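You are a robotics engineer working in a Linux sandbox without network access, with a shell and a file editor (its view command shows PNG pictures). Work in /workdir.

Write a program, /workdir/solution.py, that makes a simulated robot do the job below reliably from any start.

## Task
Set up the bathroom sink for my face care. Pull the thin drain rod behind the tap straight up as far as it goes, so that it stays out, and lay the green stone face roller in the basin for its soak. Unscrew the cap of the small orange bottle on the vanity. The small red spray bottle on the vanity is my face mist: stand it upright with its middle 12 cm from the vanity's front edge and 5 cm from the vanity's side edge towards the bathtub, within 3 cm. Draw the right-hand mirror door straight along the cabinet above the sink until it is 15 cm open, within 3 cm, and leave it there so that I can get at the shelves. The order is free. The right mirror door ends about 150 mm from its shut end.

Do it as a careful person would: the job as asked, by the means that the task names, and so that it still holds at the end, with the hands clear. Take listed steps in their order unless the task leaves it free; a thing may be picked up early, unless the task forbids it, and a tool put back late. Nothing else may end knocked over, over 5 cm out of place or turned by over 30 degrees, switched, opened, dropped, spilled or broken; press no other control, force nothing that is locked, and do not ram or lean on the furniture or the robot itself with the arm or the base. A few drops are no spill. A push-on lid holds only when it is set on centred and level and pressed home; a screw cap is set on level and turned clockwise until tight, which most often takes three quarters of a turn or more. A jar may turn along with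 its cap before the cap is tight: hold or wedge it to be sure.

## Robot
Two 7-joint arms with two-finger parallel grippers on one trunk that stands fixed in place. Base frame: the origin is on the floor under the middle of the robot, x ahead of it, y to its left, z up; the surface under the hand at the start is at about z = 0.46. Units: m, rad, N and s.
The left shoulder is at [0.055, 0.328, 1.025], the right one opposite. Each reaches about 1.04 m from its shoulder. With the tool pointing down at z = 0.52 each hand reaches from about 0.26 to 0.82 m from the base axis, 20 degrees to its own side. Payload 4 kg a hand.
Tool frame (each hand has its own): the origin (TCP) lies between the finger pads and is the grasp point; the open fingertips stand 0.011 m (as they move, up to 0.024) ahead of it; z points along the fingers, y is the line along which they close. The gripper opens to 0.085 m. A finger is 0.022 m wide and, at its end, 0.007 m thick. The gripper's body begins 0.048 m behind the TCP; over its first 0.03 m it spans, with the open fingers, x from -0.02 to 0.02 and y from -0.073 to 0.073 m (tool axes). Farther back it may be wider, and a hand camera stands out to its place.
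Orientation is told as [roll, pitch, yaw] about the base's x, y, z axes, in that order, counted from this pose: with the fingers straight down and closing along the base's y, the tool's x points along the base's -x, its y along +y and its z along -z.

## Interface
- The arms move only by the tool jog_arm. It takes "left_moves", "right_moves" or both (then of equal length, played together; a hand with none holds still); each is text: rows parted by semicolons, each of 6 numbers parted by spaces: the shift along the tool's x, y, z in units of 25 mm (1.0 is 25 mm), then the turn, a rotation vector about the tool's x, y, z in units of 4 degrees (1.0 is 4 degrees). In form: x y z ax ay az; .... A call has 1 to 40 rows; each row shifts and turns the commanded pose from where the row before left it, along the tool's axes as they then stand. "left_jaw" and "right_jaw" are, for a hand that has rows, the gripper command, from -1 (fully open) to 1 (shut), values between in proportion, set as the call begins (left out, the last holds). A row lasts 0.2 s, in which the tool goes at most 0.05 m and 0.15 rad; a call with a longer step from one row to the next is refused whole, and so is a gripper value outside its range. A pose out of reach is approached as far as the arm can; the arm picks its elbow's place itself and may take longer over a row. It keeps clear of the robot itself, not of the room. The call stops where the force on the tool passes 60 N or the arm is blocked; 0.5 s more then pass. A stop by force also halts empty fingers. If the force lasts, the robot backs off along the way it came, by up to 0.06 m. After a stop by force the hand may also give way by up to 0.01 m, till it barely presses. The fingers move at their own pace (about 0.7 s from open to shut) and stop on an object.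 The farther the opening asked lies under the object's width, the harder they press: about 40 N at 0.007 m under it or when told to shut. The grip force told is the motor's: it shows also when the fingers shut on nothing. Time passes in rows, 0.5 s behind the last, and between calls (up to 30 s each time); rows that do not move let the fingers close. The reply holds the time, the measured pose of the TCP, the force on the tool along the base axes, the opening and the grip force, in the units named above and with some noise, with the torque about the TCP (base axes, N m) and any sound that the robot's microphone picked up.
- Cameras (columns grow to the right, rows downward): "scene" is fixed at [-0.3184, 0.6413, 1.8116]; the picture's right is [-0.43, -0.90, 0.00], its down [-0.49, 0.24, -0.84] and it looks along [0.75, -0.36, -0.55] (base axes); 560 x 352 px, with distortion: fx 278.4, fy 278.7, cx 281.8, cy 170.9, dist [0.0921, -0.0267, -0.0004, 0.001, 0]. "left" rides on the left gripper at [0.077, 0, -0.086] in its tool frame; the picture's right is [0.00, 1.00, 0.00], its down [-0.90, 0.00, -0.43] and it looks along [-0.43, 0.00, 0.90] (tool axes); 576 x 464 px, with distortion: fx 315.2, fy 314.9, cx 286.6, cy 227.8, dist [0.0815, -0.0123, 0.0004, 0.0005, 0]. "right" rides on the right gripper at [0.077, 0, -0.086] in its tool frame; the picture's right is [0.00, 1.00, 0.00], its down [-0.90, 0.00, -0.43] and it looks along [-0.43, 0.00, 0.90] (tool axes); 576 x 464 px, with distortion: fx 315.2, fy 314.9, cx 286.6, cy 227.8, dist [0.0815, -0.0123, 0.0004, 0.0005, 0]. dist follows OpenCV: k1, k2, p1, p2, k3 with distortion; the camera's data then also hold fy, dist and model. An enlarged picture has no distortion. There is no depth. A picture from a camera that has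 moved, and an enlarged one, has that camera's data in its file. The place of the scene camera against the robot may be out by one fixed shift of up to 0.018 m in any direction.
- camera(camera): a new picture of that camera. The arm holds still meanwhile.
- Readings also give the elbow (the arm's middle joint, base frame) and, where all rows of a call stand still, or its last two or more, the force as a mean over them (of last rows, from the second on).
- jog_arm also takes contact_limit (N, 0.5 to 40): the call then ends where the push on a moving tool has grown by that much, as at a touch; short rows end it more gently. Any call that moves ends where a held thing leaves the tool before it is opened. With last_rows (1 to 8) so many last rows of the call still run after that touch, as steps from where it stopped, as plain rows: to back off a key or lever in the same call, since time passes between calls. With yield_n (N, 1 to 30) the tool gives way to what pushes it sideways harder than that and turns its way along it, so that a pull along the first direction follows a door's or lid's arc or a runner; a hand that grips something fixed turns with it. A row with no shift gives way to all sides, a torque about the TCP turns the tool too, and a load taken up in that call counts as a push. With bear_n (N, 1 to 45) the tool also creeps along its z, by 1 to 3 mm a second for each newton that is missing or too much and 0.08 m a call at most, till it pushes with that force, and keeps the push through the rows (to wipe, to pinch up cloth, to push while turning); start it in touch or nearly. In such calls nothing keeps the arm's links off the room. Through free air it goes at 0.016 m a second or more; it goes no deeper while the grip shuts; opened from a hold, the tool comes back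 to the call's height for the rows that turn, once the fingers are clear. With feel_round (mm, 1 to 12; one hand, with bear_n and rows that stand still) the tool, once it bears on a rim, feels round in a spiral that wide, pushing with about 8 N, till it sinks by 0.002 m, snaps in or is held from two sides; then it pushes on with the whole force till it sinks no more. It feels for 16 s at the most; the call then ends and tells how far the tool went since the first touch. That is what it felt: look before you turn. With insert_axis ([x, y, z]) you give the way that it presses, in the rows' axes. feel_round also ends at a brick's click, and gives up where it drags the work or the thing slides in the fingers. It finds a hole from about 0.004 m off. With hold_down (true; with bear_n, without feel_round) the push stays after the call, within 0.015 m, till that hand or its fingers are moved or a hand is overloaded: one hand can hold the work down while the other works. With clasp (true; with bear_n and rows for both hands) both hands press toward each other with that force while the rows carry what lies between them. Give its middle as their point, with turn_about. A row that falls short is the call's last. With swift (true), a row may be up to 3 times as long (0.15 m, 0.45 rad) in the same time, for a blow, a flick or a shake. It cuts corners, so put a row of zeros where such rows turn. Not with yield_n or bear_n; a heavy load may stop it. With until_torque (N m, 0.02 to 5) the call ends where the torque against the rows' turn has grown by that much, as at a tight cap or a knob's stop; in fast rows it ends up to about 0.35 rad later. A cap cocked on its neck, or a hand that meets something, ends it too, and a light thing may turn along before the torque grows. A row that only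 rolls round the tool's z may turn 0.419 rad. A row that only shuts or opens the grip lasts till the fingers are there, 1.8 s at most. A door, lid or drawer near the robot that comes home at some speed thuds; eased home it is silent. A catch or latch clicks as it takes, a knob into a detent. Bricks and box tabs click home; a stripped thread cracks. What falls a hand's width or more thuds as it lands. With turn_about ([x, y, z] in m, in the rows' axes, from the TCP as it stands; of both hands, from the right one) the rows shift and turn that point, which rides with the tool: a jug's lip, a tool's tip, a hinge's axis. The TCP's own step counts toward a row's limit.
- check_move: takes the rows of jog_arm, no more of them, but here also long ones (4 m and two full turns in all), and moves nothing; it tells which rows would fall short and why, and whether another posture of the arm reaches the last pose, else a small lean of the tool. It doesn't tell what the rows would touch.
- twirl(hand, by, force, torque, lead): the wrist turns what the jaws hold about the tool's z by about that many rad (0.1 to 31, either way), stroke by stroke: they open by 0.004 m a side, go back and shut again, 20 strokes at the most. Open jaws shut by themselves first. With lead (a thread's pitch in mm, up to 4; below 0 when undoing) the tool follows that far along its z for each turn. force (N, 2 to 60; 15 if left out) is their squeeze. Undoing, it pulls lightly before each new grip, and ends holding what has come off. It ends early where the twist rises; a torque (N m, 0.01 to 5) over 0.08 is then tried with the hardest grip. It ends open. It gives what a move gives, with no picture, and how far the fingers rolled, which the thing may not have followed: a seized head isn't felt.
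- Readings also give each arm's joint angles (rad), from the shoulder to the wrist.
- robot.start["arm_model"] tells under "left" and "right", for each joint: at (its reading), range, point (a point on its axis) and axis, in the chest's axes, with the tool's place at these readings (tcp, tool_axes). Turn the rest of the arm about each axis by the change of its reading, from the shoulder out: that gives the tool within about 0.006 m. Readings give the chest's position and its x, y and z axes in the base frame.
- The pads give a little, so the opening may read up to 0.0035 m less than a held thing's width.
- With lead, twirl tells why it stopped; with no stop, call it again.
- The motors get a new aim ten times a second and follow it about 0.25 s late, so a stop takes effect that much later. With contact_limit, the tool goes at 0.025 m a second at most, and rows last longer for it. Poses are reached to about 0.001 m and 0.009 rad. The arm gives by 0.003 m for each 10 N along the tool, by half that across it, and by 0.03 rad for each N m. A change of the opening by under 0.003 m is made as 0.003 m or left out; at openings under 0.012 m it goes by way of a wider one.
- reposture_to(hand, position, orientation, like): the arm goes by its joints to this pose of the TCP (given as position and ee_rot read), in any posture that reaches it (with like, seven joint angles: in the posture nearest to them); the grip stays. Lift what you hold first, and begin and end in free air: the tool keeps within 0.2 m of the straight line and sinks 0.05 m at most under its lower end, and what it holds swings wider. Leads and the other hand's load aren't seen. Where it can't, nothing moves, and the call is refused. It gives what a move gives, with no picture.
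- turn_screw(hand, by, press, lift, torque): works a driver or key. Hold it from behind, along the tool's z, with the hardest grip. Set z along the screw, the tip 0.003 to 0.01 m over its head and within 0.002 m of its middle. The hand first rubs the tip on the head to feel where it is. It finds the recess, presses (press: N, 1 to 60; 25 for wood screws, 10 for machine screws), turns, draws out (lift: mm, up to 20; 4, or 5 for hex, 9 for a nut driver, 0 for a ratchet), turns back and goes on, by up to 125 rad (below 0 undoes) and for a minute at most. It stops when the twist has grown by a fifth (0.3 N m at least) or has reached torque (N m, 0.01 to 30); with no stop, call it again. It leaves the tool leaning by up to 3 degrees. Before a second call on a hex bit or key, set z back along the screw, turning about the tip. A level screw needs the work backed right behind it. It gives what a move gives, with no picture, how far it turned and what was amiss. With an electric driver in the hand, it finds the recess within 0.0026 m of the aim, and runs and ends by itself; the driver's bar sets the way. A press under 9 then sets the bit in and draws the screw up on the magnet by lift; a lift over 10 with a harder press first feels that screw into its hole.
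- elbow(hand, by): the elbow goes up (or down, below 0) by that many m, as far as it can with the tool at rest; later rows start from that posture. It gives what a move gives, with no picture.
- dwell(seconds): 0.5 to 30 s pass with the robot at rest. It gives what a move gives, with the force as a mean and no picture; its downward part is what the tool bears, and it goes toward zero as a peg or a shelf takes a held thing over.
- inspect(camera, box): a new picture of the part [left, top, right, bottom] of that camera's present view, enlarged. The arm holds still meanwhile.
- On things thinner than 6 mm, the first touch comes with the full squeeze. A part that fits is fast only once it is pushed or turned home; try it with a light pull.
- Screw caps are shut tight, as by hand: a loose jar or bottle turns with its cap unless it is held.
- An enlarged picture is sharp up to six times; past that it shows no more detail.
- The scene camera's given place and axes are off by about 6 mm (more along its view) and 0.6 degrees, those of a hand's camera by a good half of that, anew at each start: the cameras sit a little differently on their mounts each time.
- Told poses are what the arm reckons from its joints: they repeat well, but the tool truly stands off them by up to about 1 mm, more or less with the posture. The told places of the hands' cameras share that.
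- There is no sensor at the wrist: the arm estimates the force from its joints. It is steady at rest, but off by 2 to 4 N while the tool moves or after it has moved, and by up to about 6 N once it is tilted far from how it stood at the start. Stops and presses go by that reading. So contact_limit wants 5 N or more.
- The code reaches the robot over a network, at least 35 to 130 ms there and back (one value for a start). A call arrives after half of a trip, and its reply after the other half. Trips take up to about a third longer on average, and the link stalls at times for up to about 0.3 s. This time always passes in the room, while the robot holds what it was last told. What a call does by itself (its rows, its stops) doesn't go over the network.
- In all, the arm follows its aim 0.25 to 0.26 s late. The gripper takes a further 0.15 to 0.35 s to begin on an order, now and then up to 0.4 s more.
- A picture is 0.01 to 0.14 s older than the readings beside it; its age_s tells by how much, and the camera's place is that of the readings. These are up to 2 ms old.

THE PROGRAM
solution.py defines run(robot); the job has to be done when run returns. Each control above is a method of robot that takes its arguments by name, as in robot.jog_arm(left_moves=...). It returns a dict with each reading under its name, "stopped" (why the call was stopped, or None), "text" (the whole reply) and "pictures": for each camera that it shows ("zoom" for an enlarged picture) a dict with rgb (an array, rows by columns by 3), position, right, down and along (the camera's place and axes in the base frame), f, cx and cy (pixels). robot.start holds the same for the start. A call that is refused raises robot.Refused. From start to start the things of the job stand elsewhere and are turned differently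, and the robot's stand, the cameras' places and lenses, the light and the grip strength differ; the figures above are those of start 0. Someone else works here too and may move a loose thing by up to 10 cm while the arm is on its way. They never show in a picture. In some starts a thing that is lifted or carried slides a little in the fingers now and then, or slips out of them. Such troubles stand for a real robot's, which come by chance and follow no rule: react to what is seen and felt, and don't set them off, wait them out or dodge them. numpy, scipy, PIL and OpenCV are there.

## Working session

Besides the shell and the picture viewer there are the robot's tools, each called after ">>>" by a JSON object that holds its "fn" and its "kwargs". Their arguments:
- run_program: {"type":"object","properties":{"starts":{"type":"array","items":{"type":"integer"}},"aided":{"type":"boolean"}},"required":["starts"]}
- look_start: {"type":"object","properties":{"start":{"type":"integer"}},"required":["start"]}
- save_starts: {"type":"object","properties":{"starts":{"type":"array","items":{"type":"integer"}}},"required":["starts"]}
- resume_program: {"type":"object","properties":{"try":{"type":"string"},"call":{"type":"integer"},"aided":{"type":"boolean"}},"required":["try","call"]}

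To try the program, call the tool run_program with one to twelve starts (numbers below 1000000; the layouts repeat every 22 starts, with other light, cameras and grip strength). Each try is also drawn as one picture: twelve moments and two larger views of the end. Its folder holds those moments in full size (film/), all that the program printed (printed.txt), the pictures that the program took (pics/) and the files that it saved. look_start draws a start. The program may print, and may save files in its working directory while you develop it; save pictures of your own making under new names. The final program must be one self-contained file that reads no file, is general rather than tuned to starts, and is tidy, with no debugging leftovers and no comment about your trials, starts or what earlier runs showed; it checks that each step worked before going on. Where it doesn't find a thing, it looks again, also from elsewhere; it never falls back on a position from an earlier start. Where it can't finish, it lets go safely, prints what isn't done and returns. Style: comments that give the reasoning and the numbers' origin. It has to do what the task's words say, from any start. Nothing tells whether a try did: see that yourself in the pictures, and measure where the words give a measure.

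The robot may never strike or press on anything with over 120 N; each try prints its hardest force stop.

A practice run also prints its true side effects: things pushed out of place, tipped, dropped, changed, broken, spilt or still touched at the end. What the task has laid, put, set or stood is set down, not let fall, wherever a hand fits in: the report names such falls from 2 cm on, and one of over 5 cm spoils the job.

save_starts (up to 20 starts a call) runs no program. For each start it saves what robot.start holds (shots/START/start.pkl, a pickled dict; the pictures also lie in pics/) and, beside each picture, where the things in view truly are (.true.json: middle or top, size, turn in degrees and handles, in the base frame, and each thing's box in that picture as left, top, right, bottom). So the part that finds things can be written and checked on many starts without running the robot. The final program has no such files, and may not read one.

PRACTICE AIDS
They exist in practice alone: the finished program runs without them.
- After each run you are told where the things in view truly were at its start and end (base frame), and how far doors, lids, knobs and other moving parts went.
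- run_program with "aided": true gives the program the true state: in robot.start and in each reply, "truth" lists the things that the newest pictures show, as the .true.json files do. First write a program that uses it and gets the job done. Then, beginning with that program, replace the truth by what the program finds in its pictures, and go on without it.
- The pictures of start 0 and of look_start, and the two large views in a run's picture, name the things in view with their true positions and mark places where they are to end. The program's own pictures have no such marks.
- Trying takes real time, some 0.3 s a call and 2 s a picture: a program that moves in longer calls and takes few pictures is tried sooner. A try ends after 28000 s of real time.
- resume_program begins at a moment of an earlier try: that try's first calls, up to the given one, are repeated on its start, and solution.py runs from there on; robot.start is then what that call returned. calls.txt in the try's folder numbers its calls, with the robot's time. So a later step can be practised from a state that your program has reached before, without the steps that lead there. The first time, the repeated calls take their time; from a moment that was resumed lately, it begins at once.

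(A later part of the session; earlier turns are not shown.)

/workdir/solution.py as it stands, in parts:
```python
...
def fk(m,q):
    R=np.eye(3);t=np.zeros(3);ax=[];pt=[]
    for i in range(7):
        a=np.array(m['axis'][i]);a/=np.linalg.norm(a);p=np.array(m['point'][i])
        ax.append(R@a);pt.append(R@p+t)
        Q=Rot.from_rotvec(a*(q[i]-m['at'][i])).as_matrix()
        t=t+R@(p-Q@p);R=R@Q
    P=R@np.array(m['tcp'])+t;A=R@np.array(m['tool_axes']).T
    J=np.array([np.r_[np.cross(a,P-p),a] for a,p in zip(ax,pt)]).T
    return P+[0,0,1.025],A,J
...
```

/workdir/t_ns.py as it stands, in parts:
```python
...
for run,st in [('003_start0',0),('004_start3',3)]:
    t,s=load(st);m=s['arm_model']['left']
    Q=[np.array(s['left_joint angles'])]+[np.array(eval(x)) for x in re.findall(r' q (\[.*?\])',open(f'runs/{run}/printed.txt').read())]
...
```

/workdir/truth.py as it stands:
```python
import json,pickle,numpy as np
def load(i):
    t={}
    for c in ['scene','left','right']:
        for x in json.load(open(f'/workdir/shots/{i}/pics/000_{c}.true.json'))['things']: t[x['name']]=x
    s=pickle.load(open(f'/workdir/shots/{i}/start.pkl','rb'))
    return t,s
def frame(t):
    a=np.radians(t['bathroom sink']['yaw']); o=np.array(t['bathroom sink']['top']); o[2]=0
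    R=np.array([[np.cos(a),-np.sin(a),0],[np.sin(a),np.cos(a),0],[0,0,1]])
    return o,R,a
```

View /workdir/v/m.png

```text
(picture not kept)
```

```bash
cd /workdir; mkdir -p src; cat > src/a_head.py <<'E'
"""Set up a bathroom sink for face care with a two-armed robot.

The program finds the vanity in the pictures and then works in its frame: the
origin is on the floor under the drain, x points at the wall, y at the bathtub,
z up.  Sizes and places of the fixtures in that frame were measured from
pictures; the loose things are looked for anew before each grasp.  Each step is
planned on a sphere model of the arms against a box-and-cylinder model of the
room, and is checked by grip width, force or a picture before the next begins.
Units are m, rad and N unless a name or comment says degrees.
"""
import itertools

import cv2
import numpy as np
from scipy.ndimage import map_coordinates
from scipy.optimize import least_squares
from scipy.spatial.transform import Rotation

HANDS = ("left", "right")
UP = np.array([0.0, 0.0, 1.0])

# --- The fixtures, in the vanity's frame ---
TOP = 0.829                                     # height of the vanity's top
FRONT, BACK, RACK_SIDE, TUB_SIDE = -0.245, 0.248, -0.313, 0.323     # its edges
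BASIN_MIDDLE, BASIN_HALF = np.array([-0.033, 0.0]), np.array([0.133, 0.2])
BASIN_FLOOR = 0.706
E
cat > src/c_see.py <<'E'


# ---------------------------------------------------------------- seeing ----

class View:
    """A picture without distortion, and the camera's place in the base frame."""

    def __init__(self, picture):
        self.focal = np.array([picture["f"], picture.get("fy", picture["f"])])
        self.centre = np.array([picture["cx"], picture["cy"]])
        rgb = np.asarray(picture["rgb"], np.float32) / 255
        if picture.get("dist") is not None:
            lens = np.eye(3)
            lens[[0, 1], [0, 1]], lens[:2, 2] = self.focal, self.centre
            rgb = cv2.undistort(rgb, lens, np.asarray(picture["dist"], float))
        self.rgb = cv2.GaussianBlur(rgb, (0, 0), 0.6)       # against the grain
        self.grey = self.rgb.mean(axis=2)
        self.place = np.asarray(picture["position"], float)
        self.axes = np.column_stack([picture[k] for k in ("right", "down", "along")])
        self.mount = np.zeros(6)    # the camera's shift and turn on its mount
        self.frame = np.eye(4)      # the frame in which points are given

    def pixels(self, points, frame=None, mount=None):
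        """Where points show; those behind the camera go far outside the picture."""
        frame = self.frame if frame is None else frame
        mount = self.mount if mount is None else mount
        seen = (moved(frame, points) - self.place) @ self.axes - mount[:3]
        seen = seen @ Rotation.from_rotvec(mount[3:]).as_matrix()
        depth = np.maximum(seen[..., 2:], 1e-6)
        return np.clip(seen[..., :2] / depth * self.focal + self.centre, -1e4, 1e4)

    def from_above(self, field, xs, ys, height):
        """A field of the picture laid out on a level grid; NaN where not in view."""
        grid = np.stack(np.meshgrid(xs, ys, [height], indexing="ij"), axis=-1)[:, :, 0]
        spots = self.pixels(grid).astype(np.float32)
        return cv2.remap(field.astype(np.float32), spots, None, cv2.INTER_LINEAR,
                         borderValue=np.nan)


def ramp(value, low, high):
    """0 at low, 1 at high, straight between them."""
    return np.clip((value - low) / (high - low), 0, 1)


def sample(field, spots):
    return map_coordinates(field, [spots[..., 1], spots[..., 0]], order=1, cval=np.nan)


def trace_edges(field, corners, sides, reach):
    """Find the field's steepest fall within reach pixels of an outline.

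    sides lists pairs of corners, with the inside on the right of each as the
    picture shows it; None takes the corners' convex hull.  Returns for each
    point found its two corners, its share between them, the outward normal
    and the place; and the number of points that were in view.
    """
    if sides is None:
        hull = cv2.convexHull(corners.astype(np.float32), returnPoints=False).ravel()
        sides = np.column_stack([hull, np.roll(hull, -1)])
    first, second = np.asarray(sides).T
    along = corners[second] - corners[first]
    length = np.maximum(np.linalg.norm(along, axis=1), 1e-6)
    ends = np.cumsum(length)
    marks = np.arange(0.5, ends[-1], max(1.5, ends[-1] / 400))
    k = np.searchsorted(ends, marks)
    share = (1 - (ends[k] - marks) / length[k])[:, None]
    normal = along[k][:, ::-1] * [1, -1] / length[k, None]
    base = corners[first[k]] + share * along[k]
    steps = np.arange(-reach - 1.5, reach + 1.6, 0.5)
    profile = sample(field, base[:, None] + steps[:, None] * normal[:, None])
    in_view = np.isfinite(profile).all(axis=1)
    fall = np.nan_to_num(profile[:, :-4] - profile[:, 4:])      # over two pixels
    peak = fall[:, 1:-1].argmax(axis=1) + 1
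    before, at, after = (fall[np.arange(len(k)), peak + d] for d in (-1, 0, 1))
    between = np.clip((after - before) / np.maximum(2 * (2 * at - before - after), 1e-6), -1, 1)
    place = base + (steps[peak + 2] + 0.5 * between)[:, None] * normal
    good = in_view & (at > 0.1)     # the grain's falls stay under 0.05
    return (first[k][good], second[k][good], share[good], normal[good], place[good]), in_view.sum()


def fit_outlines(outlines, guess, spread, reaches=(8, 4, 2.5)):
    """Fit parameters so that a model's outlines lie on the pictures' edges.

    outlines(parameters) lists (field, corners, sides) as trace_edges takes them;
    spread is how far each parameter may be from the guess.  Returns the
    parameters and the part of the visible outline that lies on an edge.
    """
    guess, spread = np.asarray(guess, float), np.asarray(spread, float)
    change = np.zeros(len(guess))
    for reach in reaches:
        traced = [trace_edges(*outline, reach) for outline in outlines(guess + change * spread)]

        def misses(trial):
            rows = [((place - px[i] * (1 - t) - px[j] * t) * normal).sum(axis=1)
                    for ((i, j, t, normal, place), _), (_, px, _)
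                    in zip(traced, outlines(guess + trial * spread))]
            return np.concatenate(rows + [trial])

        change = least_squares(misses, change, loss="cauchy", f_scale=max(1.0, reach / 4)).x
    on_edge = (np.abs(misses(change)[:-len(guess)]) < 1.5).sum()
    return guess + change * spread, on_edge / max(sum(count for _, count in traced), 30)


def find_vanity(views):
    """The vanity's frame to a few cm, and how well it matches (0 to 1).

    Its top is a bright, warm rectangle with darker things beyond its front and
    side edges.  That pattern is tried at every place and turn on a 1 cm grid.
    """
    cell = 0.01
    xs, ys = np.arange(-0.5, 1.7, cell), np.arange(-1.5, 1.5, cell)
    maps = []
    for view in views:
        red, green, blue = view.rgb.transpose(2, 0, 1)
        warmth = (red - blue) / (red + blue + 0.05)
        bright = view.grey / max(np.percentile(view.grey, 97), 0.3)
        cream = ramp(bright, 0.5, 0.8) * ramp(warmth, 0.0, 0.04) * ramp(warmth, 0.45, 0.3)
        maps.append(np.nan_to_num(view.from_above(cream, xs, ys, TOP)))
    cream = np.max(maps, axis=0)    # what one camera has hidden, another may see
    near = np.stack(np.meshgrid(*2 * [np.arange(-50, 51) * cell], indexing="ij"), axis=-1)
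    best = (-1.0, None)
    for turn in np.radians(np.arange(-180, 180, 3)):
        axes = about_z(turn)[:2, :2]
        x, y = np.moveaxis(near @ axes, -1, 0)
        beyond = np.maximum.reduce([FRONT - x, RACK_SIDE - y, y - TUB_SIDE])
        free = x < 0.08     # bottles and the tap stand farther back
        inside = (free & (beyond < 0)) * (1.0 + 2.0 * (beyond > -0.06))
        outside = free & (beyond > 0) & (beyond < 0.07)
        score = cv2.filter2D(cream, -1, inside / inside.sum() - outside / outside.sum(),
                             borderType=cv2.BORDER_CONSTANT)
        robot_x = -(xs[:, None] * axes[0, 0] + ys[None, :] * axes[1, 0])
        score[robot_x > FRONT - 0.1] = -1       # the robot stands before the front edge
        i, j = np.unravel_index(score.argmax(), score.shape)
        if score[i, j] > best[0]:
            best = (score[i, j], np.array([xs[i], ys[j], turn]))
    return best[1], best[0]
E
cat > src/b_geo.py <<'E'


# -------------------------------------------------------------- geometry ----

def about_z(angle):
    return Rotation.from_rotvec(angle * UP).as_matrix()


def pose(place, axes):
    """A 4 x 4 pose from a place and the axes as columns."""
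    matrix = np.eye(4)
    matrix[:3, :3], matrix[:3, 3] = axes, place
    return matrix


def level_pose(x, y, turn):
    return pose([x, y, 0.0], about_z(turn))


def moved(frame, points):
    return np.asarray(points, float) @ frame[:3, :3].T + frame[:3, 3]
E
cat > build.sh <<'E'
cat src/[a-z]_*.py > sol.py
E
sh build.sh; cat > t_coarse.py <<'E'
from sol import *
from truth import *
import time
for i in range(62):
    t,s=load(i);o,R,a=frame(t);out=[]
    for cams in (['scene','left','right'],['scene']):
        t0=time.time();p,sc=find_vanity([View(s['pictures'][c]) for c in cams])
        out.append(f'{np.hypot(*(p[:2]-o[:2]))*1000:4.0f}mm {np.degrees(p[2]-a):4.0f}deg {sc:.2f}')
    print(i,*out,end=' | ' if i%3<2 else '\n')
print(time.time()-t0)
E
python3 t_coarse.py
```

```text
0    9mm    0deg 0.75   17mm    0deg 0.71 | 1    5mm    0deg 0.81    5mm    0deg 0.91 | 2   23mm    0deg 0.68   23mm    0deg 0.66
3   23mm    0deg 0.69   27mm    0deg 0.66 | 4    6mm    0deg 0.58    6mm    0deg 0.59 | 5   13mm    3deg 0.68   13mm    0deg 0.87
6   17mm    0deg 0.92   17mm    0deg 0.92 | 7   28mm    0deg 0.72   34mm    0deg 0.87 | 8   13mm    0deg 0.67   47mm    0deg 0.69
9   19mm    0deg 0.64   29mm    0deg 0.84 | 10    9mm    0deg 0.67   17mm    0deg 0.87 | 11   19mm    0deg 0.59   23mm    0deg 0.61
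12   23mm    0deg 0.69   31mm    0deg 0.90 | 13    9mm    3deg 0.60    9mm    3deg 0.60 | 14   16mm    0deg 0.58   16mm    0deg 0.50
15    6mm    0deg 0.68   13mm    0deg 0.78 | 16    5mm    0deg 0.68   37mm   -6deg 0.67 | 17   17mm    0deg 0.73   23mm    0deg 0.77
18    5mm    0deg 0.81   19mm    0deg 0.82 | 19    5mm    0deg 0.69    5mm    0deg 0.69 | 20    5mm    0deg 0.58   15mm    0deg 0.58
21   19mm    0deg 0.71   19mm    0deg 0.71 | 22    5mm    0deg 0.69   15mm    0deg 0.72 | 23   17mm    0deg 0.69   23mm    0deg 0.81
24    5mm    0deg 0.79    5mm    0deg 0.75 | 25   13mm    0deg 0.66   19mm    0deg 0.67 | 26   11mm    0deg 0.62   16mm    0deg 0.65
27    4mm    3deg 0.64    9mm    0deg 0.80 | 28   19mm    0deg 0.83   19mm    0deg 0.86 | 29   14mm    0deg 0.81   14mm    0deg 0.91
30    5mm    0deg 0.64    5mm    0deg 0.62 | 31   14mm    3deg 0.66   14mm    0deg 0.82 | 32    7mm    0deg 0.72    9mm    0deg 0.85
33    5mm    0deg 0.72   15mm    0deg 0.74 | 34   21mm    0deg 0.81   21mm    0deg 0.91 | 35   23mm    0deg 0.76   23mm    0deg 0.76
36   13mm    0deg 0.73   26mm    0deg 0.68 | 37   18mm    3deg 0.71   26mm    0deg 0.83 | 38   15mm    0deg 0.70   15mm    0deg 0.75
39   19mm    0deg 0.68   31mm    0deg 0.70 | 40   10mm    0deg 0.87   10mm    0deg 0.88 | 41    5mm    0deg 0.70   25mm    3deg 0.74
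42    5mm   -6deg 0.61   31mm    0deg 0.60 | 43   15mm    0deg 0.66   17mm    0deg 0.65 | 44    5mm    0deg 0.65    5mm    0deg 0.63
45   16mm    0deg 0.71   16mm    0deg 0.90 | 46    9mm    0deg 0.70    9mm    0deg 0.67 | 47    5mm    0deg 0.71   15mm    0deg 0.70
48    6mm    0deg 0.77   19mm    0deg 0.80 | 49    4mm    0deg 0.69   22mm    0deg 0.79 | 50    5mm    0deg 0.84    5mm    0deg 0.92
51    8mm    0deg 0.71    8mm    0deg 0.89 | 52   19mm    0deg 0.67   19mm    0deg 0.71 | 53    4mm    0deg 0.73    4mm    0deg 0.83
54   21mm   -3deg 0.70   37mm    0deg 0.87 | 55   15mm    0deg 0.75   25mm    0deg 0.73 | 56    8mm    0deg 0.72    8mm    0deg 0.88
57    5mm    0deg 0.70   15mm    0deg 0.68 | 58   23mm    3deg 0.52   22mm    0deg 0.48 | 59    4mm    0deg 0.69   23mm    0deg 0.82
60    5mm    0deg 0.71    5mm    0deg 0.67 | 61    9mm    0deg 0.57   26mm    0deg 0.57 | 0.35799574851989746
```

```bash
cd /workdir
cat >> src/a_head.py <<'E'
KNOB = np.array([0.201, 0.013, 0.880])          # the drain rod's knob, pushed in
KNOB_RADIUS, KNOB_HEIGHT, ROD_TRAVEL = 0.0045, 0.012, 0.02
HANDLE = np.array([0.155, 0.063, 1.447])        # the right door's handle, door shut
HANDLE_SIZE = np.array([0.014, 0.014, 0.056])
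MIRROR = HANDLE[0] + HANDLE_SIZE[0] / 2

# What the arms keep clear of.  Boxes: x from, to, y from, to, z from, to.
ROOM_BOXES = {
    "vanity doors": (-0.28, 0.3, -0.3, 0.3, 0.0, 0.69),
    "splash back": (BACK, 0.4, RACK_SIDE, TUB_SIDE, 0.0, 0.925),
    "wall": (0.268, 1.0, -2.0, 2.0, 0.0, 3.0),
    "cabinet": (MIRROR, 0.4, -0.215, 0.425, 1.305, 3.0),
    "cabinet sill": (0.14, 0.4, -0.215, 0.425, 1.305, 1.34),
    "handle": (0.148, 0.17, 0.055, 0.35, 1.415, 1.48),      # all along its way
    "tap plate": (0.14, 0.195, -0.07, 0.095, 0.8, 0.85),
    "spout": (0.033, 0.172, 0.0, 0.026, 0.86, 0.905),
    "cold lever": (0.16, 0.18, -0.112, -0.04, 0.88, 0.922),
    "hot lever": (0.16, 0.18, 0.066, 0.142, 0.88, 0.922),
    "tubes": (0.17, 0.25, 0.15, 0.27, 0.8, 1.01),
    "sprayer head": (0.1, 0.2, -0.27, -0.205, 0.93, 1.03),
    "plugs and leads": (0.2, 0.3, -0.4, -0.13, 0.85, 1.2),
    "rack": (0.01, 0.4, -1.2, -0.39, 0.0, 1.7),
    "curling iron": (-0.06, 0.3, -0.41, -0.325, 0.0, 0.872),
    "curtain, low": (-0.17, 0.4, 0.365, 0.75, 0.0, 1.0),
    "curtain, middle": (-0.13, 0.4, 0.39, 0.75, 1.0, 1.4),
    "curtain, high": (-0.1, 0.4, 0.42, 0.75, 1.4, 3.0),
    "tub and toilet": (-2.0, 1.0, -2.0, 2.0, 0.0, 0.6),
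    "curtain rail": (-2.0, 1.0, -2.0, 2.0, 1.85, 3.0),
    "towels": (-2.0, -1.07, -2.0, 2.0, 0.0, 3.0),
    "wall shelf": (-2.0, -0.99, -2.0, 0.75, 1.48, 3.0),
    "far wall": (-2.0, 1.0, -2.0, -1.25, 0.0, 3.0),
}
# Upright cylinders: x, y, radius, z from, to.
ROOM_CYLINDERS = {
    "cold valve": (0.168, -0.04, 0.023, 0.8, 0.897),
    "hot valve": (0.168, 0.066, 0.023, 0.8, 0.897),
    "soap": (0.1, 0.228, 0.039, 0.8, 0.955),
    "soap neck": (0.1, 0.228, 0.016, 0.8, 1.01),
    "soap nozzle": (0.088, 0.214, 0.028, 0.98, 1.01),
    "lotion": (0.159, 0.285, 0.035, 0.8, 1.062),
    "beard wash": (0.192, -0.158, 0.03, 0.8, 1.01),
    "sprayer": (0.155, -0.238, 0.042, 0.8, 0.95),
}
# The robot's own beam, mast and head, in the base frame.
BODY_BOXES = np.array([(-0.09, 0.19, -0.46, 0.46, 0.0, 0.745),
                       (-0.075, -0.005, -0.035, 0.035, 0.0, 1.55),
                       (-0.11, 0.11, -0.1, 0.1, 1.48, 1.64)])
E
cat >> src/b_geo.py <<'E'


def shifted(tool, shift):
    result = np.array(tool)
    result[..., :3, 3] += shift
    return result


def backed(tool, distance):
    """The pose drawn back along the fingers."""
    return shifted(tool, -distance * tool[:3, 2])


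def swung(tool, point, angle):
    """The pose turned about the vertical through a point."""
    turn = about_z(angle)
    return pose(point + turn @ (tool[:3, 3] - point), turn @ tool[:3, :3])


def aimed(heading, dip, camera_up=True):
    """Tool axes with the fingers pointing along a heading and dip degrees down.

    The fingers close level; the camera (tool x) lies above or below them.
    """
    heading, dip = np.radians([heading, dip])
    ahead = np.array([np.cos(heading), np.sin(heading), 0.0])
    z = ahead * np.cos(dip) - UP * np.sin(dip)
    x = (ahead * np.sin(dip) + UP * np.cos(dip)) * (1 if camera_up else -1)
    return np.column_stack([x, np.cross(z, x), z])


def gap_between(start, end):
    """The shift and the rotation vector, in the outer frame, from poses to poses."""
    turn = Rotation.from_matrix(end[..., :3, :3] @ np.swapaxes(start[..., :3, :3], -1, -2))
    return end[..., :3, 3] - start[..., :3, 3], turn.as_rotvec()


def straight_way(start, end, step, turn_step):
    """Evenly spaced poses from just after start to end."""
    shift, turn = gap_between(start, end)
    count = max(1, int(np.ceil(max(np.linalg.norm(shift, axis=-1).max() / step,
                                   np.linalg.norm(turn, axis=-1).max() / turn_step) - 1e-6)))
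    way = []
    for share in np.arange(1, count + 1) / count:
        between = shifted(start, share * shift)
        between[..., :3, :3] = Rotation.from_rotvec(share * turn).as_matrix() @ start[..., :3, :3]
        way.append(between)
    return way


def box_distances(points, boxes):
    """Signed distances (..., boxes) of points from boxes."""
    return _solid_distance([np.maximum(boxes[:, 2 * k] - points[..., k, None],
                                       points[..., k, None] - boxes[:, 2 * k + 1])
                            for k in range(3)])


def cylinder_distances(points, cylinders):
    x, y, radius, foot, top = cylinders.T
    return _solid_distance([np.hypot(points[..., 0, None] - x, points[..., 1, None] - y) - radius,
                            np.maximum(foot - points[..., 2, None], points[..., 2, None] - top)])


def _solid_distance(beyond):
    outside = np.sqrt(sum(np.maximum(part, 0) ** 2 for part in beyond))
    return outside + np.minimum(np.maximum.reduce(beyond), 0)


def basin_radius(points):
    """0 at the basin's middle, 1 on its rim."""
    return np.linalg.norm((np.asarray(points)[..., :2] - BASIN_MIDDLE) / BASIN_HALF, axis=-1)


def vanity_distance(points):
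    """Distance from the vanity: a block with half an ellipsoid taken out of it."""
    block = box_distances(points, np.array([(FRONT, 0.4, RACK_SIDE, TUB_SIDE, 0.0, TOP)]))[..., 0]
    depth = TOP - BASIN_FLOOR
    below = np.maximum(TOP - points[..., 2], 0) / depth
    hollow = (1 - np.hypot(basin_radius(points), below)) * depth
    return np.where(hollow > 0, np.hypot(hollow, np.maximum(block, 0)), np.maximum(block, hollow))
E
cat > src/d_plan.py <<'E'


# -------------------------------------------------------------- planning ----

FULL_OPENING = 0.085
CAMERA_IN_TOOL = np.array([0.077, 0.0, -0.086])
CAMERA_DIP = 25.5       # degrees by which a hand camera looks towards its fingers
FREE_MARGIN = 0.025     # clearance on the way from one piece of work to the next
JOINT_MARGIN = 0.12     # kept from the joints' ends, where the arm leaves its line
LINK_SLACK = 0.02       # added to the links' radii: the arm picks its elbow's place
# Spheres on the upper arm and on the forearm: share of the link's length, radius.
UPPER_ARM = np.array([(0.0, 0.065), (0.25, 0.055), (0.5, 0.05), (0.75, 0.055), (1.0, 0.07)])
FOREARM = np.array([(0.25, 0.055), (0.5, 0.045), (0.75, 0.045), (1.0, 0.055)])


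def tip_lead(width):
    """How far the fingertips stand ahead of the TCP: they swing on 0.057 m links."""
    return np.sqrt(0.0571 ** 2 - (width / 2 - 0.0049) ** 2) - 0.032


def hand_spheres(width):
    """Spheres (x, y, z, radius; tool frame) that fill out a hand, from its side views."""
    tip, face = tip_lead(width), width / 2
    knuckle = np.array([0.0, 0.052 + 0.06 * width, -0.068 - 0.15 * width, 0.015])
    heel = np.array([0.0, face + 0.018, tip - 0.049, 0.015])
    finger = [(x, face + 0.0035, tip - 0.004, 0.004) for x in (-0.007, 0.007)]
    finger += [(x, face + 0.007, tip - back, 0.0075) for x in (-0.004, 0.004)
               for back in (0.013, 0.028)]
    finger += [heel, (heel + knuckle) / 2, knuckle, (0.0, face / 2 + 0.012, -0.048, 0.019),
               (0.0, 0.018, -0.07, 0.023),          # palm
               (-0.044, 0.008, -0.095, 0.012),      # connector box
               (0.06, 0.03, -0.153, 0.018)]         # the wrist's sensor bar
    middle = [(0.083, 0.0, -0.1, 0.018), (0.055, 0.0, -0.113, 0.01), (0.06, 0.0, -0.153, 0.018)]
    middle += [(0.0, 0.0, -back, 0.04) for back in (0.125, 0.155, 0.185, 0.22, 0.255)]
    finger = np.array(finger)
    return np.vstack([finger, finger * [1, -1, 1, 1], middle])


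class Arm:
    """Kinematics of one arm for many postures at once, in the frame of `root`."""

    def __init__(self, model, root):
        self.root = root
        self.rest = np.array(model["at"])
        self.low, self.high = np.array(model["range"]).T
        self.points = np.array(model["point"])
        self.axes = np.array(model["axis"])
        self.axes /= np.linalg.norm(self.axes, axis=1, keepdims=True)
        self.crosses = np.cross(np.eye(3), self.axes[:, None])
        tool_axes = Rotation.from_matrix(np.transpose(model["tool_axes"])).as_matrix()
        self.tool = pose(model["tcp"], tool_axes)

    @property
    def shoulder(self):
        return moved(self.root, self.points[1])

    def forward(self, joints):
        """The tool's poses, and a point on each joint's axis with that axis."""
        angles = (np.atleast_2d(joints) - self.rest)[..., None, None]
        turns = (np.eye(3) + np.sin(angles) * self.crosses
                 + (1 - np.cos(angles)) * (self.crosses @ self.crosses))
        turn, shift = self.root[None, :3, :3], self.root[None, :3, 3]
        points, axes = np.empty((2, len(angles), 7, 3))
        for k in range(7):
            points[:, k], axes[:, k] = turn @ self.points[k] + shift, turn @ self.axes[k]
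            turn = turn @ turns[:, k]
            shift = points[:, k] - turn @ self.points[k]
        motion = np.tile(np.eye(4), (len(angles), 1, 1))
        motion[:, :3, :3], motion[:, :3, 3] = turn, shift
        return motion @ self.tool, points, axes

    def follow(self, joints, targets, rounds, damping=1e-4):
        """Go to the targets by least joint motion, which is how the real arm moves.

        Returns the postures and whether each has arrived.
        """
        for remaining in range(rounds, -1, -1):
            tools, points, axes = self.forward(joints)
            shift, turn = gap_between(tools, targets)
            miss = np.concatenate([shift, 0.3 * turn], axis=1)      # 0.3 m: wrist to TCP
            if not remaining:
                return joints, np.linalg.norm(miss, axis=1) < 0.002
            rates = np.concatenate([np.cross(axes, tools[:, None, :3, 3] - points), 0.3 * axes], 2)
            gram = np.swapaxes(rates, 1, 2) @ rates + damping * np.eye(6)
            step = (rates @ np.linalg.solve(gram, miss[..., None]))[..., 0]
            joints = joints + step / np.maximum(1, np.abs(step).max(axis=1, keepdims=True) / 0.6)

    def solve(self, targets, rng, tries):
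        """Postures for the targets from random beginnings, and each one's target."""
        wrists = targets[:, :3, 3] - 0.31 * targets[:, :3, 2]
        span = np.linalg.norm(wrists - self.shoulder, axis=1)
        # The links are 0.42 and 0.314 m long and the elbow bends by 2.53 at most.
        index = np.repeat(np.flatnonzero((span > 0.25) & (span < 0.735)), tries)
        joints = rng.uniform(self.low, self.high, (len(index), 7))
        if not len(index):
            return joints, index
        joints[:, 3] = 1.5
        joints, _ = self.follow(joints, targets[index], 12, damping=3e-3)
        joints, arrived = self.follow(joints, targets[index], 4)
        joints = (joints + np.pi) % (2 * np.pi) - np.pi
        good = arrived & (self.joint_room(joints) > JOINT_MARGIN)
        return joints[good], index[good]

    def joint_room(self, joints):
        """How far the postures are from a joint's end or from the stretched arm."""
        room = np.minimum(joints - self.low, self.high - joints).min(axis=-1)
        return np.minimum(room, joints[..., 3] - 0.3)

    def spheres(self, joints, width):
        """Middles and radii of the spheres that fill out arm and hand."""
        tools, points, _ = self.forward(joints)
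        shoulder, elbow, wrist = (points[:, k, None] for k in (1, 3, 5))
        hand = hand_spheres(width)
        middles = np.concatenate([
            shoulder + UPPER_ARM[:, :1] * (elbow - shoulder),
            elbow + FOREARM[:, :1] * (wrist - elbow),
            hand[:, :3] @ np.swapaxes(tools[:, :3, :3], 1, 2) + tools[:, None, :3, 3]], axis=1)
        return middles, np.concatenate([UPPER_ARM[:, 1], FOREARM[:, 1], hand[:, 3]])


def sphere_gaps(middles, others, other_radii):
    """Each middle's distance from the nearest of the other spheres."""
    squares = ((middles ** 2).sum(-1)[..., None] + (others ** 2).sum(-1)[..., None, :]
               - 2 * middles @ np.swapaxes(others, -1, -2))
    return (np.sqrt(np.maximum(squares, 0)) - other_radii).min(axis=-1)


class Planner:
    """Picks postures and ways that keep an arm clear of the room and of the robot."""

    def __init__(self, start):
        self.chest = pose(start["chest position"], np.transpose(start["chest axes"]))
        self.arms = {hand: Arm(start["arm_model"][hand], self.chest) for hand in HANDS}
        self.frame = np.eye(4)
        self.things = {}        # name of a loose thing -> its cylinders
        self.stands = {}        # hand -> its arm's joints and its opening
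        self.rng = np.random.default_rng(0)

    def set_frame(self, frame):
        self.frame = frame
        for arm in self.arms.values():
            arm.root = np.linalg.inv(frame) @ self.chest

    def room_distance(self, points, ignore=()):
        """Distance of points from all in the room but the names in ignore."""
        boxes = [box for name, box in ROOM_BOXES.items() if name not in ignore]
        cylinders = list(ROOM_CYLINDERS.values())
        cylinders += [part for name, parts in self.things.items() if name not in ignore
                      for part in parts]
        points = np.asarray(points, np.float32)
        distance = np.minimum(box_distances(points, np.float32(boxes)).min(axis=-1),
                              cylinder_distances(points, np.float32(cylinders)).min(axis=-1))
        return distance if "vanity" in ignore else np.minimum(distance, vanity_distance(points))

    def clearance(self, hand, joints, width, ignore=()):
        """The least gap between the arm and anything else, for each posture."""
        arm, upper, links = self.arms[hand], len(UPPER_ARM), len(UPPER_ARM) + len(FOREARM)
        middles, radii = arm.spheres(joints, width)
        gaps = np.minimum(self.room_distance(middles, ignore),
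                          box_distances(moved(self.frame, middles), BODY_BOXES).min(axis=-1))
        if "other arm" not in ignore:
            other = other_hand(hand)
            gaps = np.minimum(gaps, sphere_gaps(
                middles, *self.arms[other].spheres(*self.stands[other])))
        # The hand can fold back on its own upper arm and on the post under the shoulder.
        post = np.array([(*arm.shoulder[:2], 0.06, 0.0, arm.shoulder[2])])
        gaps[:, links - 1:] = np.minimum.reduce([
            gaps[:, links - 1:], cylinder_distances(middles[:, links - 1:], post)[..., 0],
            sphere_gaps(middles[:, links - 1:], middles[:, :upper], radii[:upper])])
        gaps[:, :links] -= LINK_SLACK
        return (gaps - radii)[:, 1:].min(axis=1)        # the shoulder can't move

    def run_through(self, hand, joints, scripts, legs, least):
        """Play scripts (rows of poses) from postures; keep those that stay clear.

        legs gives the opening and the names to ignore from each pose to the next.
        Returns the rows kept, their least clearance and their least joint room.
        """
        arm, kept = self.arms[hand], np.arange(len(joints))
        clear, room = np.full((2, len(joints)), np.inf)
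        for k, (width, ignore) in enumerate(legs):
            for between in straight_way(scripts[:, k], scripts[:, k + 1], 0.015, 0.15):
                if not len(kept):
                    break
                after, arrived = arm.follow(joints, between[kept], 2)
                clear = np.minimum(clear, self.clearance(hand, after, width, ignore))
                room = np.minimum(room, arm.joint_room(after))
                # A leap of a joint in one step means that the way passes a singularity.
                good = (arrived & (clear > least) & (room > JOINT_MARGIN)
                        & (np.abs(after - joints).max(axis=1) < 0.3))
                joints, kept, clear, room = after[good], kept[good], clear[good], room[good]
        return kept, clear, room

    def rank(self, hand, options, legs, least=0.002):
        """Rank options, each a script of poses and a cost, for one hand.

        Returns (cost, posture at the first pose, number of the option), best first.
        """
        if not options:
            return []
        arm, (now, _) = self.arms[hand], self.stands[hand]
        scripts = np.array([script for script, _ in options])
        joints, index = arm.solve(scripts[:, 0], self.rng,
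                                  int(np.clip(6000 // len(options), 24, 200)))
        # Of postures that are nearly alike, one is enough.
        _, unique = np.unique(np.column_stack([index, np.round(joints / 0.7)]), axis=0,
                              return_index=True)
        joints, index = joints[unique], index[unique]
        travel = np.abs(joints - now)
        costs = (np.array([cost for _, cost in options])[index]
                 + 0.1 * travel.max(axis=1, initial=0) + 0.03 * travel.sum(axis=1))
        order, ranked = np.argsort(costs), []
        for batch in (order[k:k + 400] for k in range(0, len(order), 400)):
            batch = batch[self.clearance(hand, joints[batch], legs[0][0]) > 0.01]
            if len(batch):
                kept, clear, room = self.run_through(
                    hand, joints[batch], scripts[index[batch]], legs, least)
                tight = 2 * ramp(clear, least + 0.012, least) + 2 * ramp(room, 0.4, JOINT_MARGIN)
                ranked += [(costs[k] + extra, joints[k], index[k])
                           for k, extra in zip(batch[kept], tight)]
            # The costs only rise from here on, so a cheap one can't be beaten.
            if ranked and len(batch) and min(entry[0] for entry in ranked) < costs[batch].max():
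                break
        return sorted(ranked, key=lambda entry: entry[0])

    def find_way(self, hand, goal, width):
        """Postures that lead clear of everything to the goal (RRT-connect), or None."""
        arm, (start, _) = self.arms[hand], self.stands[hand]
        ends = np.array([start, goal])
        at_ends = self.clearance(hand, ends, width) - 0.003

        def clear_part(a, b):
            """The last posture that can be reached going straight from a to b."""
            way = np.linspace(a, b, 2 + int(np.abs(b - a).sum() / 0.06))
            # Near its ends the way may be as tight as they are.
            needed = at_ends + 0.04 * np.linalg.norm(way[:, None] - ends, axis=2)
            blocked = self.clearance(hand, way, width) < np.minimum(needed.min(axis=1), FREE_MARGIN)
            return way[max(blocked.argmax() - 2, 0)] if blocked.any() else b

        def grow(tree, target):
            """Add the way from the tree's nearest posture towards the target."""
            near = min(tree, key=lambda way: np.abs(way[-1] - target).sum())
            tree.append(near + [clear_part(near[-1], target)])
            return tree[-1]

        trees, way = ([[start]], [[goal]]), None
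        if clear_part(start, goal) is goal:
            return [goal]
        for attempt in range(1200):
            side = attempt % 2
            target = start + self.rng.random() * (goal - start)
            target = target + self.rng.normal(0, 0.4 + attempt / 400, 7)
            here = grow(trees[side], np.clip(target, arm.low + 0.2, arm.high - 0.2))
            there = grow(trees[1 - side], here[-1])
            if there[-1] is here[-1]:
                way = (here + there[-2::-1])[::-1 if side else 1]
                break
        if way is None:
            return None
        for _ in range(40):     # cut corners between points picked along the way
            i, j = sorted(self.rng.choice(len(way) - 1, 2, replace=len(way) < 3))
            a, b = (way[k] + self.rng.random() * (way[k + 1] - way[k]) for k in (i, j))
            if i < j and clear_part(a, b) is b:
                way = way[:i + 1] + [a, b] + way[j + 1:]
        short = [0]
        while short[-1] < len(way) - 1:
            i = short[-1]
            short.append(next(j for j in range(len(way) - 1, i, -1)
                              if j == i + 1 or clear_part(way[i], way[j]) is way[j]))
        return [way[k] for k in short[1:]]


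def other_hand(hand):
    return HANDS[1 - HANDS.index(hand)]
E
cat > src/e_move.py <<'E'


# ---------------------------------------------------------------- moving ----

ZERO_TURN = np.diag([-1.0, 1.0, -1.0])      # the tool's axes where ee_rot reads zero
ROW_SHIFT, ROW_TURN = 0.025, np.radians(4)  # the units of jog_arm's rows


class Trouble(Exception):
    """A step didn't work out; the message tells what was seen or felt."""


class Hands:
    """Moves the arms to poses in the vanity's frame and keeps the last readings."""

    def __init__(self, robot):
        self.robot = robot
        self.planner = Planner(robot.start)
        self.mounts = {hand: np.zeros(6) for hand in HANDS}
        self.aims = {}      # commanded poses, base frame: the rows count from these
        self.note(robot.start)
        for hand in HANDS:
            self.resync(hand)

    def note(self, reply):
        self.reading = reply
        for hand in HANDS:
            self.planner.stands[hand] = (np.array(reply[f"{hand}_joint angles"]), self.width(hand))
        return reply["stopped"]

    def width(self, hand):
        return self.reading[f"{hand}_grip_width"]

    def force(self, hand):
        return np.array(self.reading[f"{hand}_force"]) @ self.planner.frame[:3, :3]

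    def in_base(self, hand):
        turn = Rotation.from_euler("xyz", self.reading[f"{hand}_ee_rot"]).as_matrix()
        return pose(self.reading[f"{hand}_position"], turn @ ZERO_TURN)

    def tool(self, hand):
        """The tool's measured pose."""
        return np.linalg.inv(self.planner.frame) @ self.in_base(hand)

    def aim(self, hand):
        """The tool's commanded pose."""
        return np.linalg.inv(self.planner.frame) @ self.aims[hand]

    def resync(self, hand):
        self.aims[hand] = self.in_base(hand)

    def look(self, hand, around=None, size=None):
        """A picture of a hand's camera, enlarged round a point if one is given."""
        view = View(self.robot.camera(camera=hand)["pictures"][hand])
        view.frame, view.mount = self.planner.frame, self.mounts[hand]
        return view

    def jog(self, hand, targets, speed=0.1, **options):
        """Go straight from pose to pose; returns why the arm stopped early, or None."""
        rows, last = [], self.aims[hand]
        for target in targets:
            # A row lasts 0.2 s and may turn by 0.15.
            for step in straight_way(last, self.planner.frame @ target, speed * 0.2, 0.12):
                shift, turn = gap_between(last, step)
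                row = np.r_[shift @ last[:3, :3] / ROW_SHIFT, turn @ last[:3, :3] / ROW_TURN]
                rows.append(" ".join(f"{value:.4f}" for value in row))
                last = step
        for k in range(0, len(rows), 40):
            stopped = self.note(self.robot.jog_arm(
                **{f"{hand}_moves": "; ".join(rows[k:k + 40])}, **options))
            if stopped:
                self.resync(hand)
                return stopped
        self.aims[hand] = last
        return None

    def line(self, hand, *targets, speed=0.1, **options):
        """Like jog, for ways on which nothing should stop the hand."""
        stopped = self.jog(hand, targets, speed, **options)
        miss = np.linalg.norm(self.tool(hand)[:3, 3] - targets[-1][:3, 3])
        if stopped or miss > 0.008:
            self.resync(hand)
            raise Trouble(f"the {hand} hand ended {miss * 1000:.0f} mm off its aim ({stopped})")

    def grip(self, hand, width):
        """Ask for an opening, wait for the fingers and return the opening they reach."""
        jaw = float(np.clip(1 - 2 * width / FULL_OPENING, -1, 1))
        for rows in (1, 2):
            self.note(self.robot.jog_arm(**{f"{hand}_moves": "; ".join(rows * ["0 0 0 0 0 0"]),
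                                            f"{hand}_jaw": jaw}))
        return self.width(hand)

    def reposture(self, hand, goal):
        """Go straight in joint space, in pieces that reposture_to takes as they are."""
        arm = self.planner.arms[hand]
        start = self.planner.stands[hand][0]
        way = np.linspace(start, goal, 61)
        tools = self.planner.frame @ arm.forward(way)[0]
        done = 0
        while done < 60:
            # It wants the tool near the straight line and not sinking under its ends.
            end = next(end for end in range(60, done, -1)
                       if np.abs(tools[done:end + 1, :3, 3] - np.linspace(
                           tools[done, :3, 3], tools[end, :3, 3], end + 1 - done)).max() < 0.035
                       and np.abs(way[end] - way[done]).max() < 1.3)
            target = tools[end]
            angles = Rotation.from_matrix(target[:3, :3] @ ZERO_TURN).as_euler("xyz")
            try:
                stopped = self.note(self.robot.reposture_to(
                    hand=hand, position=target[:3, 3].tolist(), orientation=angles.tolist(),
                    like=way[end].tolist()))
            except self.robot.Refused as refusal:
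                raise Trouble(f"the {hand} arm refused a move: {refusal}") from refusal
            self.aims[hand], done = target, end
            if stopped or np.abs(self.planner.stands[hand][0] - way[end]).max() > 0.5:
                self.resync(hand)
                raise Trouble(f"the {hand} arm didn't reach its posture ({stopped})")

    def travel(self, hand, ranked, width):
        """Go to the best ranked posture to which a way is found; returns its option."""
        if not ranked:
            raise Trouble(f"the {hand} arm has no clear posture for it")
        if abs(width - self.width(hand)) > 0.003 and width < self.width(hand):
            self.grip(hand, width)
        for _, goal, option in ranked[:4]:
            way = self.planner.find_way(hand, goal, self.width(hand))
            if way is not None:
                for posture in way:
                    self.reposture(hand, posture)
                if abs(width - self.width(hand)) > 0.003:
                    self.grip(hand, width)
                return option
        raise Trouble(f"the {hand} arm has no clear way there")
E
sh build.sh; cp sol.py solution.py; cat >> solution.py <<'E'

def run(robot):
    import time
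    H=Hands(robot);P=H.planner
    p,sc=find_vanity([View(x) for x in robot.start['pictures'].values()]);P.set_frame(level_pose(*p))
    t={x['name']:x for x in robot.start['truth']}
    P.set_frame(level_pose(*t['bathroom sink']['top'][:2],np.radians(t['bathroom sink']['yaw'])))
    g=moved(np.linalg.inv(P.frame),t['travel shower gel']['centre'])
    P.things={'gel':[(g[0],g[1],.017,.8,.915)],'mist':[(.051,.283,.017,.8,.93)],'rod':[(.201,.013,.005,.8,.89)]}
    def look(target,dist,head,dip,w=.085,up=True,zoom=None,hand='left'):
        opts=[]
        for h in head:
            A=aimed(h,dip-(CAMERA_DIP if up else -CAMERA_DIP),up);d=aimed(h,dip)[:,2]
            T=pose(np.array(target)-dist*d-A@CAMERA_IN_TOOL,A);opts.append(([T,T],0))
        t0=time.time();r=P.rank(hand,opts,[(w,())]);t1=time.time()
        try: k=H.travel(hand,r,w)
        except Trouble as e: print(target,e);return
        print(target,head[k],len(r),'rank %.1f'%(t1-t0),'clock',H.reading['clock'],'drift',np.round(P.stands[hand][0]-r[0][1],2))
        H.look(hand)
        if zoom: robot.inspect(camera=hand,box=[288-zoom,230-zoom*.8,288+zoom,230+zoom*.8])
    look([-.08,0,TOP],.5,[0,20,-20],90)
    look([-.03,0,TOP],.38,[80,90,100],90)
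    look([.17,.013,.88],.3,[60,70,50],35,zoom=100)
    look([.17,.013,.88],.3,[-50,-40,-30],40,zoom=100)
    look([.051,.283,.875],.25,[10,20,30],40,zoom=90)
    look([g[0],g[1],.87],.22,[-60,-50,-40],42,zoom=90)
    look([-.03,-.36,.85],.35,[-20,0,10],60)
    look([-.03,-.36,.85],.35,[30,40,50],45,hand='right')
    look([g[0],g[1],.87],.22,[30,40,50],42,zoom=90,hand='right')
E
```

```text
(no output)
```

>>> {"fn": "run_program", "kwargs": {"starts": [3], "aided": true}}

```text
start 3: the program ran to its end; ended at 57 s after 32 calls; force stops 0; side effects: faucet rod was not taken as far as it goes; picture: runs/009_start3/film.png
truly, at the start (base frame, m): pop-up drain rod middle [0.796, 0.445, 0.879], slid to -0.0 (shut 0.0, open 0.02); jade face roller middle [0.43, 0.237, 0.838], turned 90.0 degrees; bathroom sink top [0.595, 0.432, 0.706], turned 0.0 degrees; right mirror door middle [0.757, 0.369, 1.505], slid to 0.0 (shut 0.0, open 0.27); travel shower gel middle [0.5, 0.16, 0.869], turned 90.0 degrees; face mist bottle middle [0.646, 0.715, 0.87], turned -70.0 degrees; vanity far corner top [0.47, 0.705, 0.829], turned 0.0 degrees; travel shower gel cap middle [0.5, 0.16, 0.907], turned 90.0 degrees; air freshener can middle [0.676, -0.268, 1.305], turned -89.0 degrees; hand sanitizer bottle middle [0.699, -0.352, 1.283], turned -80.0 degrees; mousse can middle [0.677, -0.201, 1.3], turned -101.0 degrees; hair dryer middle [0.688, -0.386, 1.005], turned -90.0 degrees; body lotion bottle middle [0.697, -0.441, 1.293], turned -80.0 degrees; foot balm tube middle [0.674, -0.539, 1.282], turned -77.0 degrees; fuchsia lipstick cap middle [0.685, -0.1, 1.02], turned 0.0 degrees; fuchsia lipstick middle [0.685, -0.1, 0.995], turned 0.0 degrees
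truly, at the end (base frame, m): pop-up drain rod middle [0.796, 0.445, 0.879], slid to -0.0 (shut 0.0, open 0.02); jade face roller middle [0.43, 0.237, 0.838], turned 90.0 degrees; bathroom sink top [0.595, 0.432, 0.706], turned 0.0 degrees; right mirror door middle [0.757, 0.369, 1.505], slid to 0.0 (shut 0.0, open 0.27); travel shower gel middle [0.5, 0.16, 0.869], turned 90.0 degrees; face mist bottle middle [0.646, 0.715, 0.87], turned -70.0 degrees; vanity far corner top [0.47, 0.705, 0.829], turned 0.0 degrees; travel shower gel cap middle [0.5, 0.16, 0.907], turned 90.0 degrees; coil hair tie middle [0.662, -0.045, 0.974], turned 80.0 degrees; curling iron switch middle [0.649, 0.058, 0.866], slid to 0.0 (shut 0.0, open 0.012); hair dryer cord middle [0.689, -0.028, 0.927]; fuchsia lipstick cap middle [0.685, -0.1, 1.02], turned 0.0 degrees; fuchsia lipstick middle [0.685, -0.1, 0.995], turned 0.0 degrees; glass ring dish middle [0.735, -0.045, 0.985], turned 0.0 degrees; water spray trigger middle [0.723, 0.185, 0.96], turned to -0.0 degrees (shut 0.0, open 22.0); curling iron middle [0.711, 0.058, 0.843], turned 0.0 degrees
truly, parts that move: pop-up drain rod slides from 0 (shut) to 20 (open) mm: -0 at the start, -0 to -0 on the way, -0 at the end; right mirror door slides from 0 (shut) to 270 (open) mm: 0 at the start, 0 to 0 on the way, 0 at the end; hand soap pump slides from 0 (shut) to 14 (open) mm: -0 at the start, -0 to -0 on the way, -0 at the end; beard wash pump slides from 0 (shut) to 14 (open) mm: -0 at the start, -0 to -0 on the way, -0 at the end; water spray trigger turns from 0 (shut) to 22 (open) degrees: -0 at the start, -0 to -0 on the way, -0 at the end; cold sink handle turns from 0 (shut) to 70 (open) degrees: 0 at the start, 0 to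 0 on the way, 0 at the end; hot sink handle turns from 0 (shut) to 70 (open) degrees: 0 at the start, 0 to 0 on the way, 0 at the end; sink stopper slides from 0 (shut) to 6 (open) mm: 0 at the start, 0 to 0 on the way, 0 at the end
[-0.08, 0, 0.829] 20 120 rank 0.0 clock 8.0 drift [-0.02 -0.03  0.04 -0.   -0.04 -0.02  0.03]
[-0.03, 0, 0.829] 80 107 rank 0.0 clock 12.7 drift [ 0.01 -0.02  0.05 -0.01 -0.03  0.01  0.03]
[0.17, 0.013, 0.88] 50 40 rank 0.0 clock 17.4 drift [ 0.   -0.    0.    0.01 -0.01 -0.01  0.01]
[0.17, 0.013, 0.88] -30 51 rank 0.1 clock 37.6 drift [ 0.02 -0.03  0.05  0.   -0.05 -0.04  0.03]
[0.051, 0.283, 0.875] 10 88 rank 0.1 clock 42.1 drift [ 0.01 -0.01  0.02  0.    0.01 -0.02 -0.01]
[np.float64(-0.09499999999999997), np.float64(-0.272), 0.87] -60 38 rank 0.0 clock 46.8 drift [-0.  0.  0. -0.  0.  0. -0.]
[-0.03, -0.36, 0.85] 10 63 rank 0.1 clock 57.0 drift [ 0.03 -0.03  0.06  0.   -0.02  0.05  0.01]
[-0.03, -0.36, 0.85] the right arm has no clear posture for it
[np.float64(-0.09499999999999997), np.float64(-0.272), 0.87] the right arm has no clear posture for it
```

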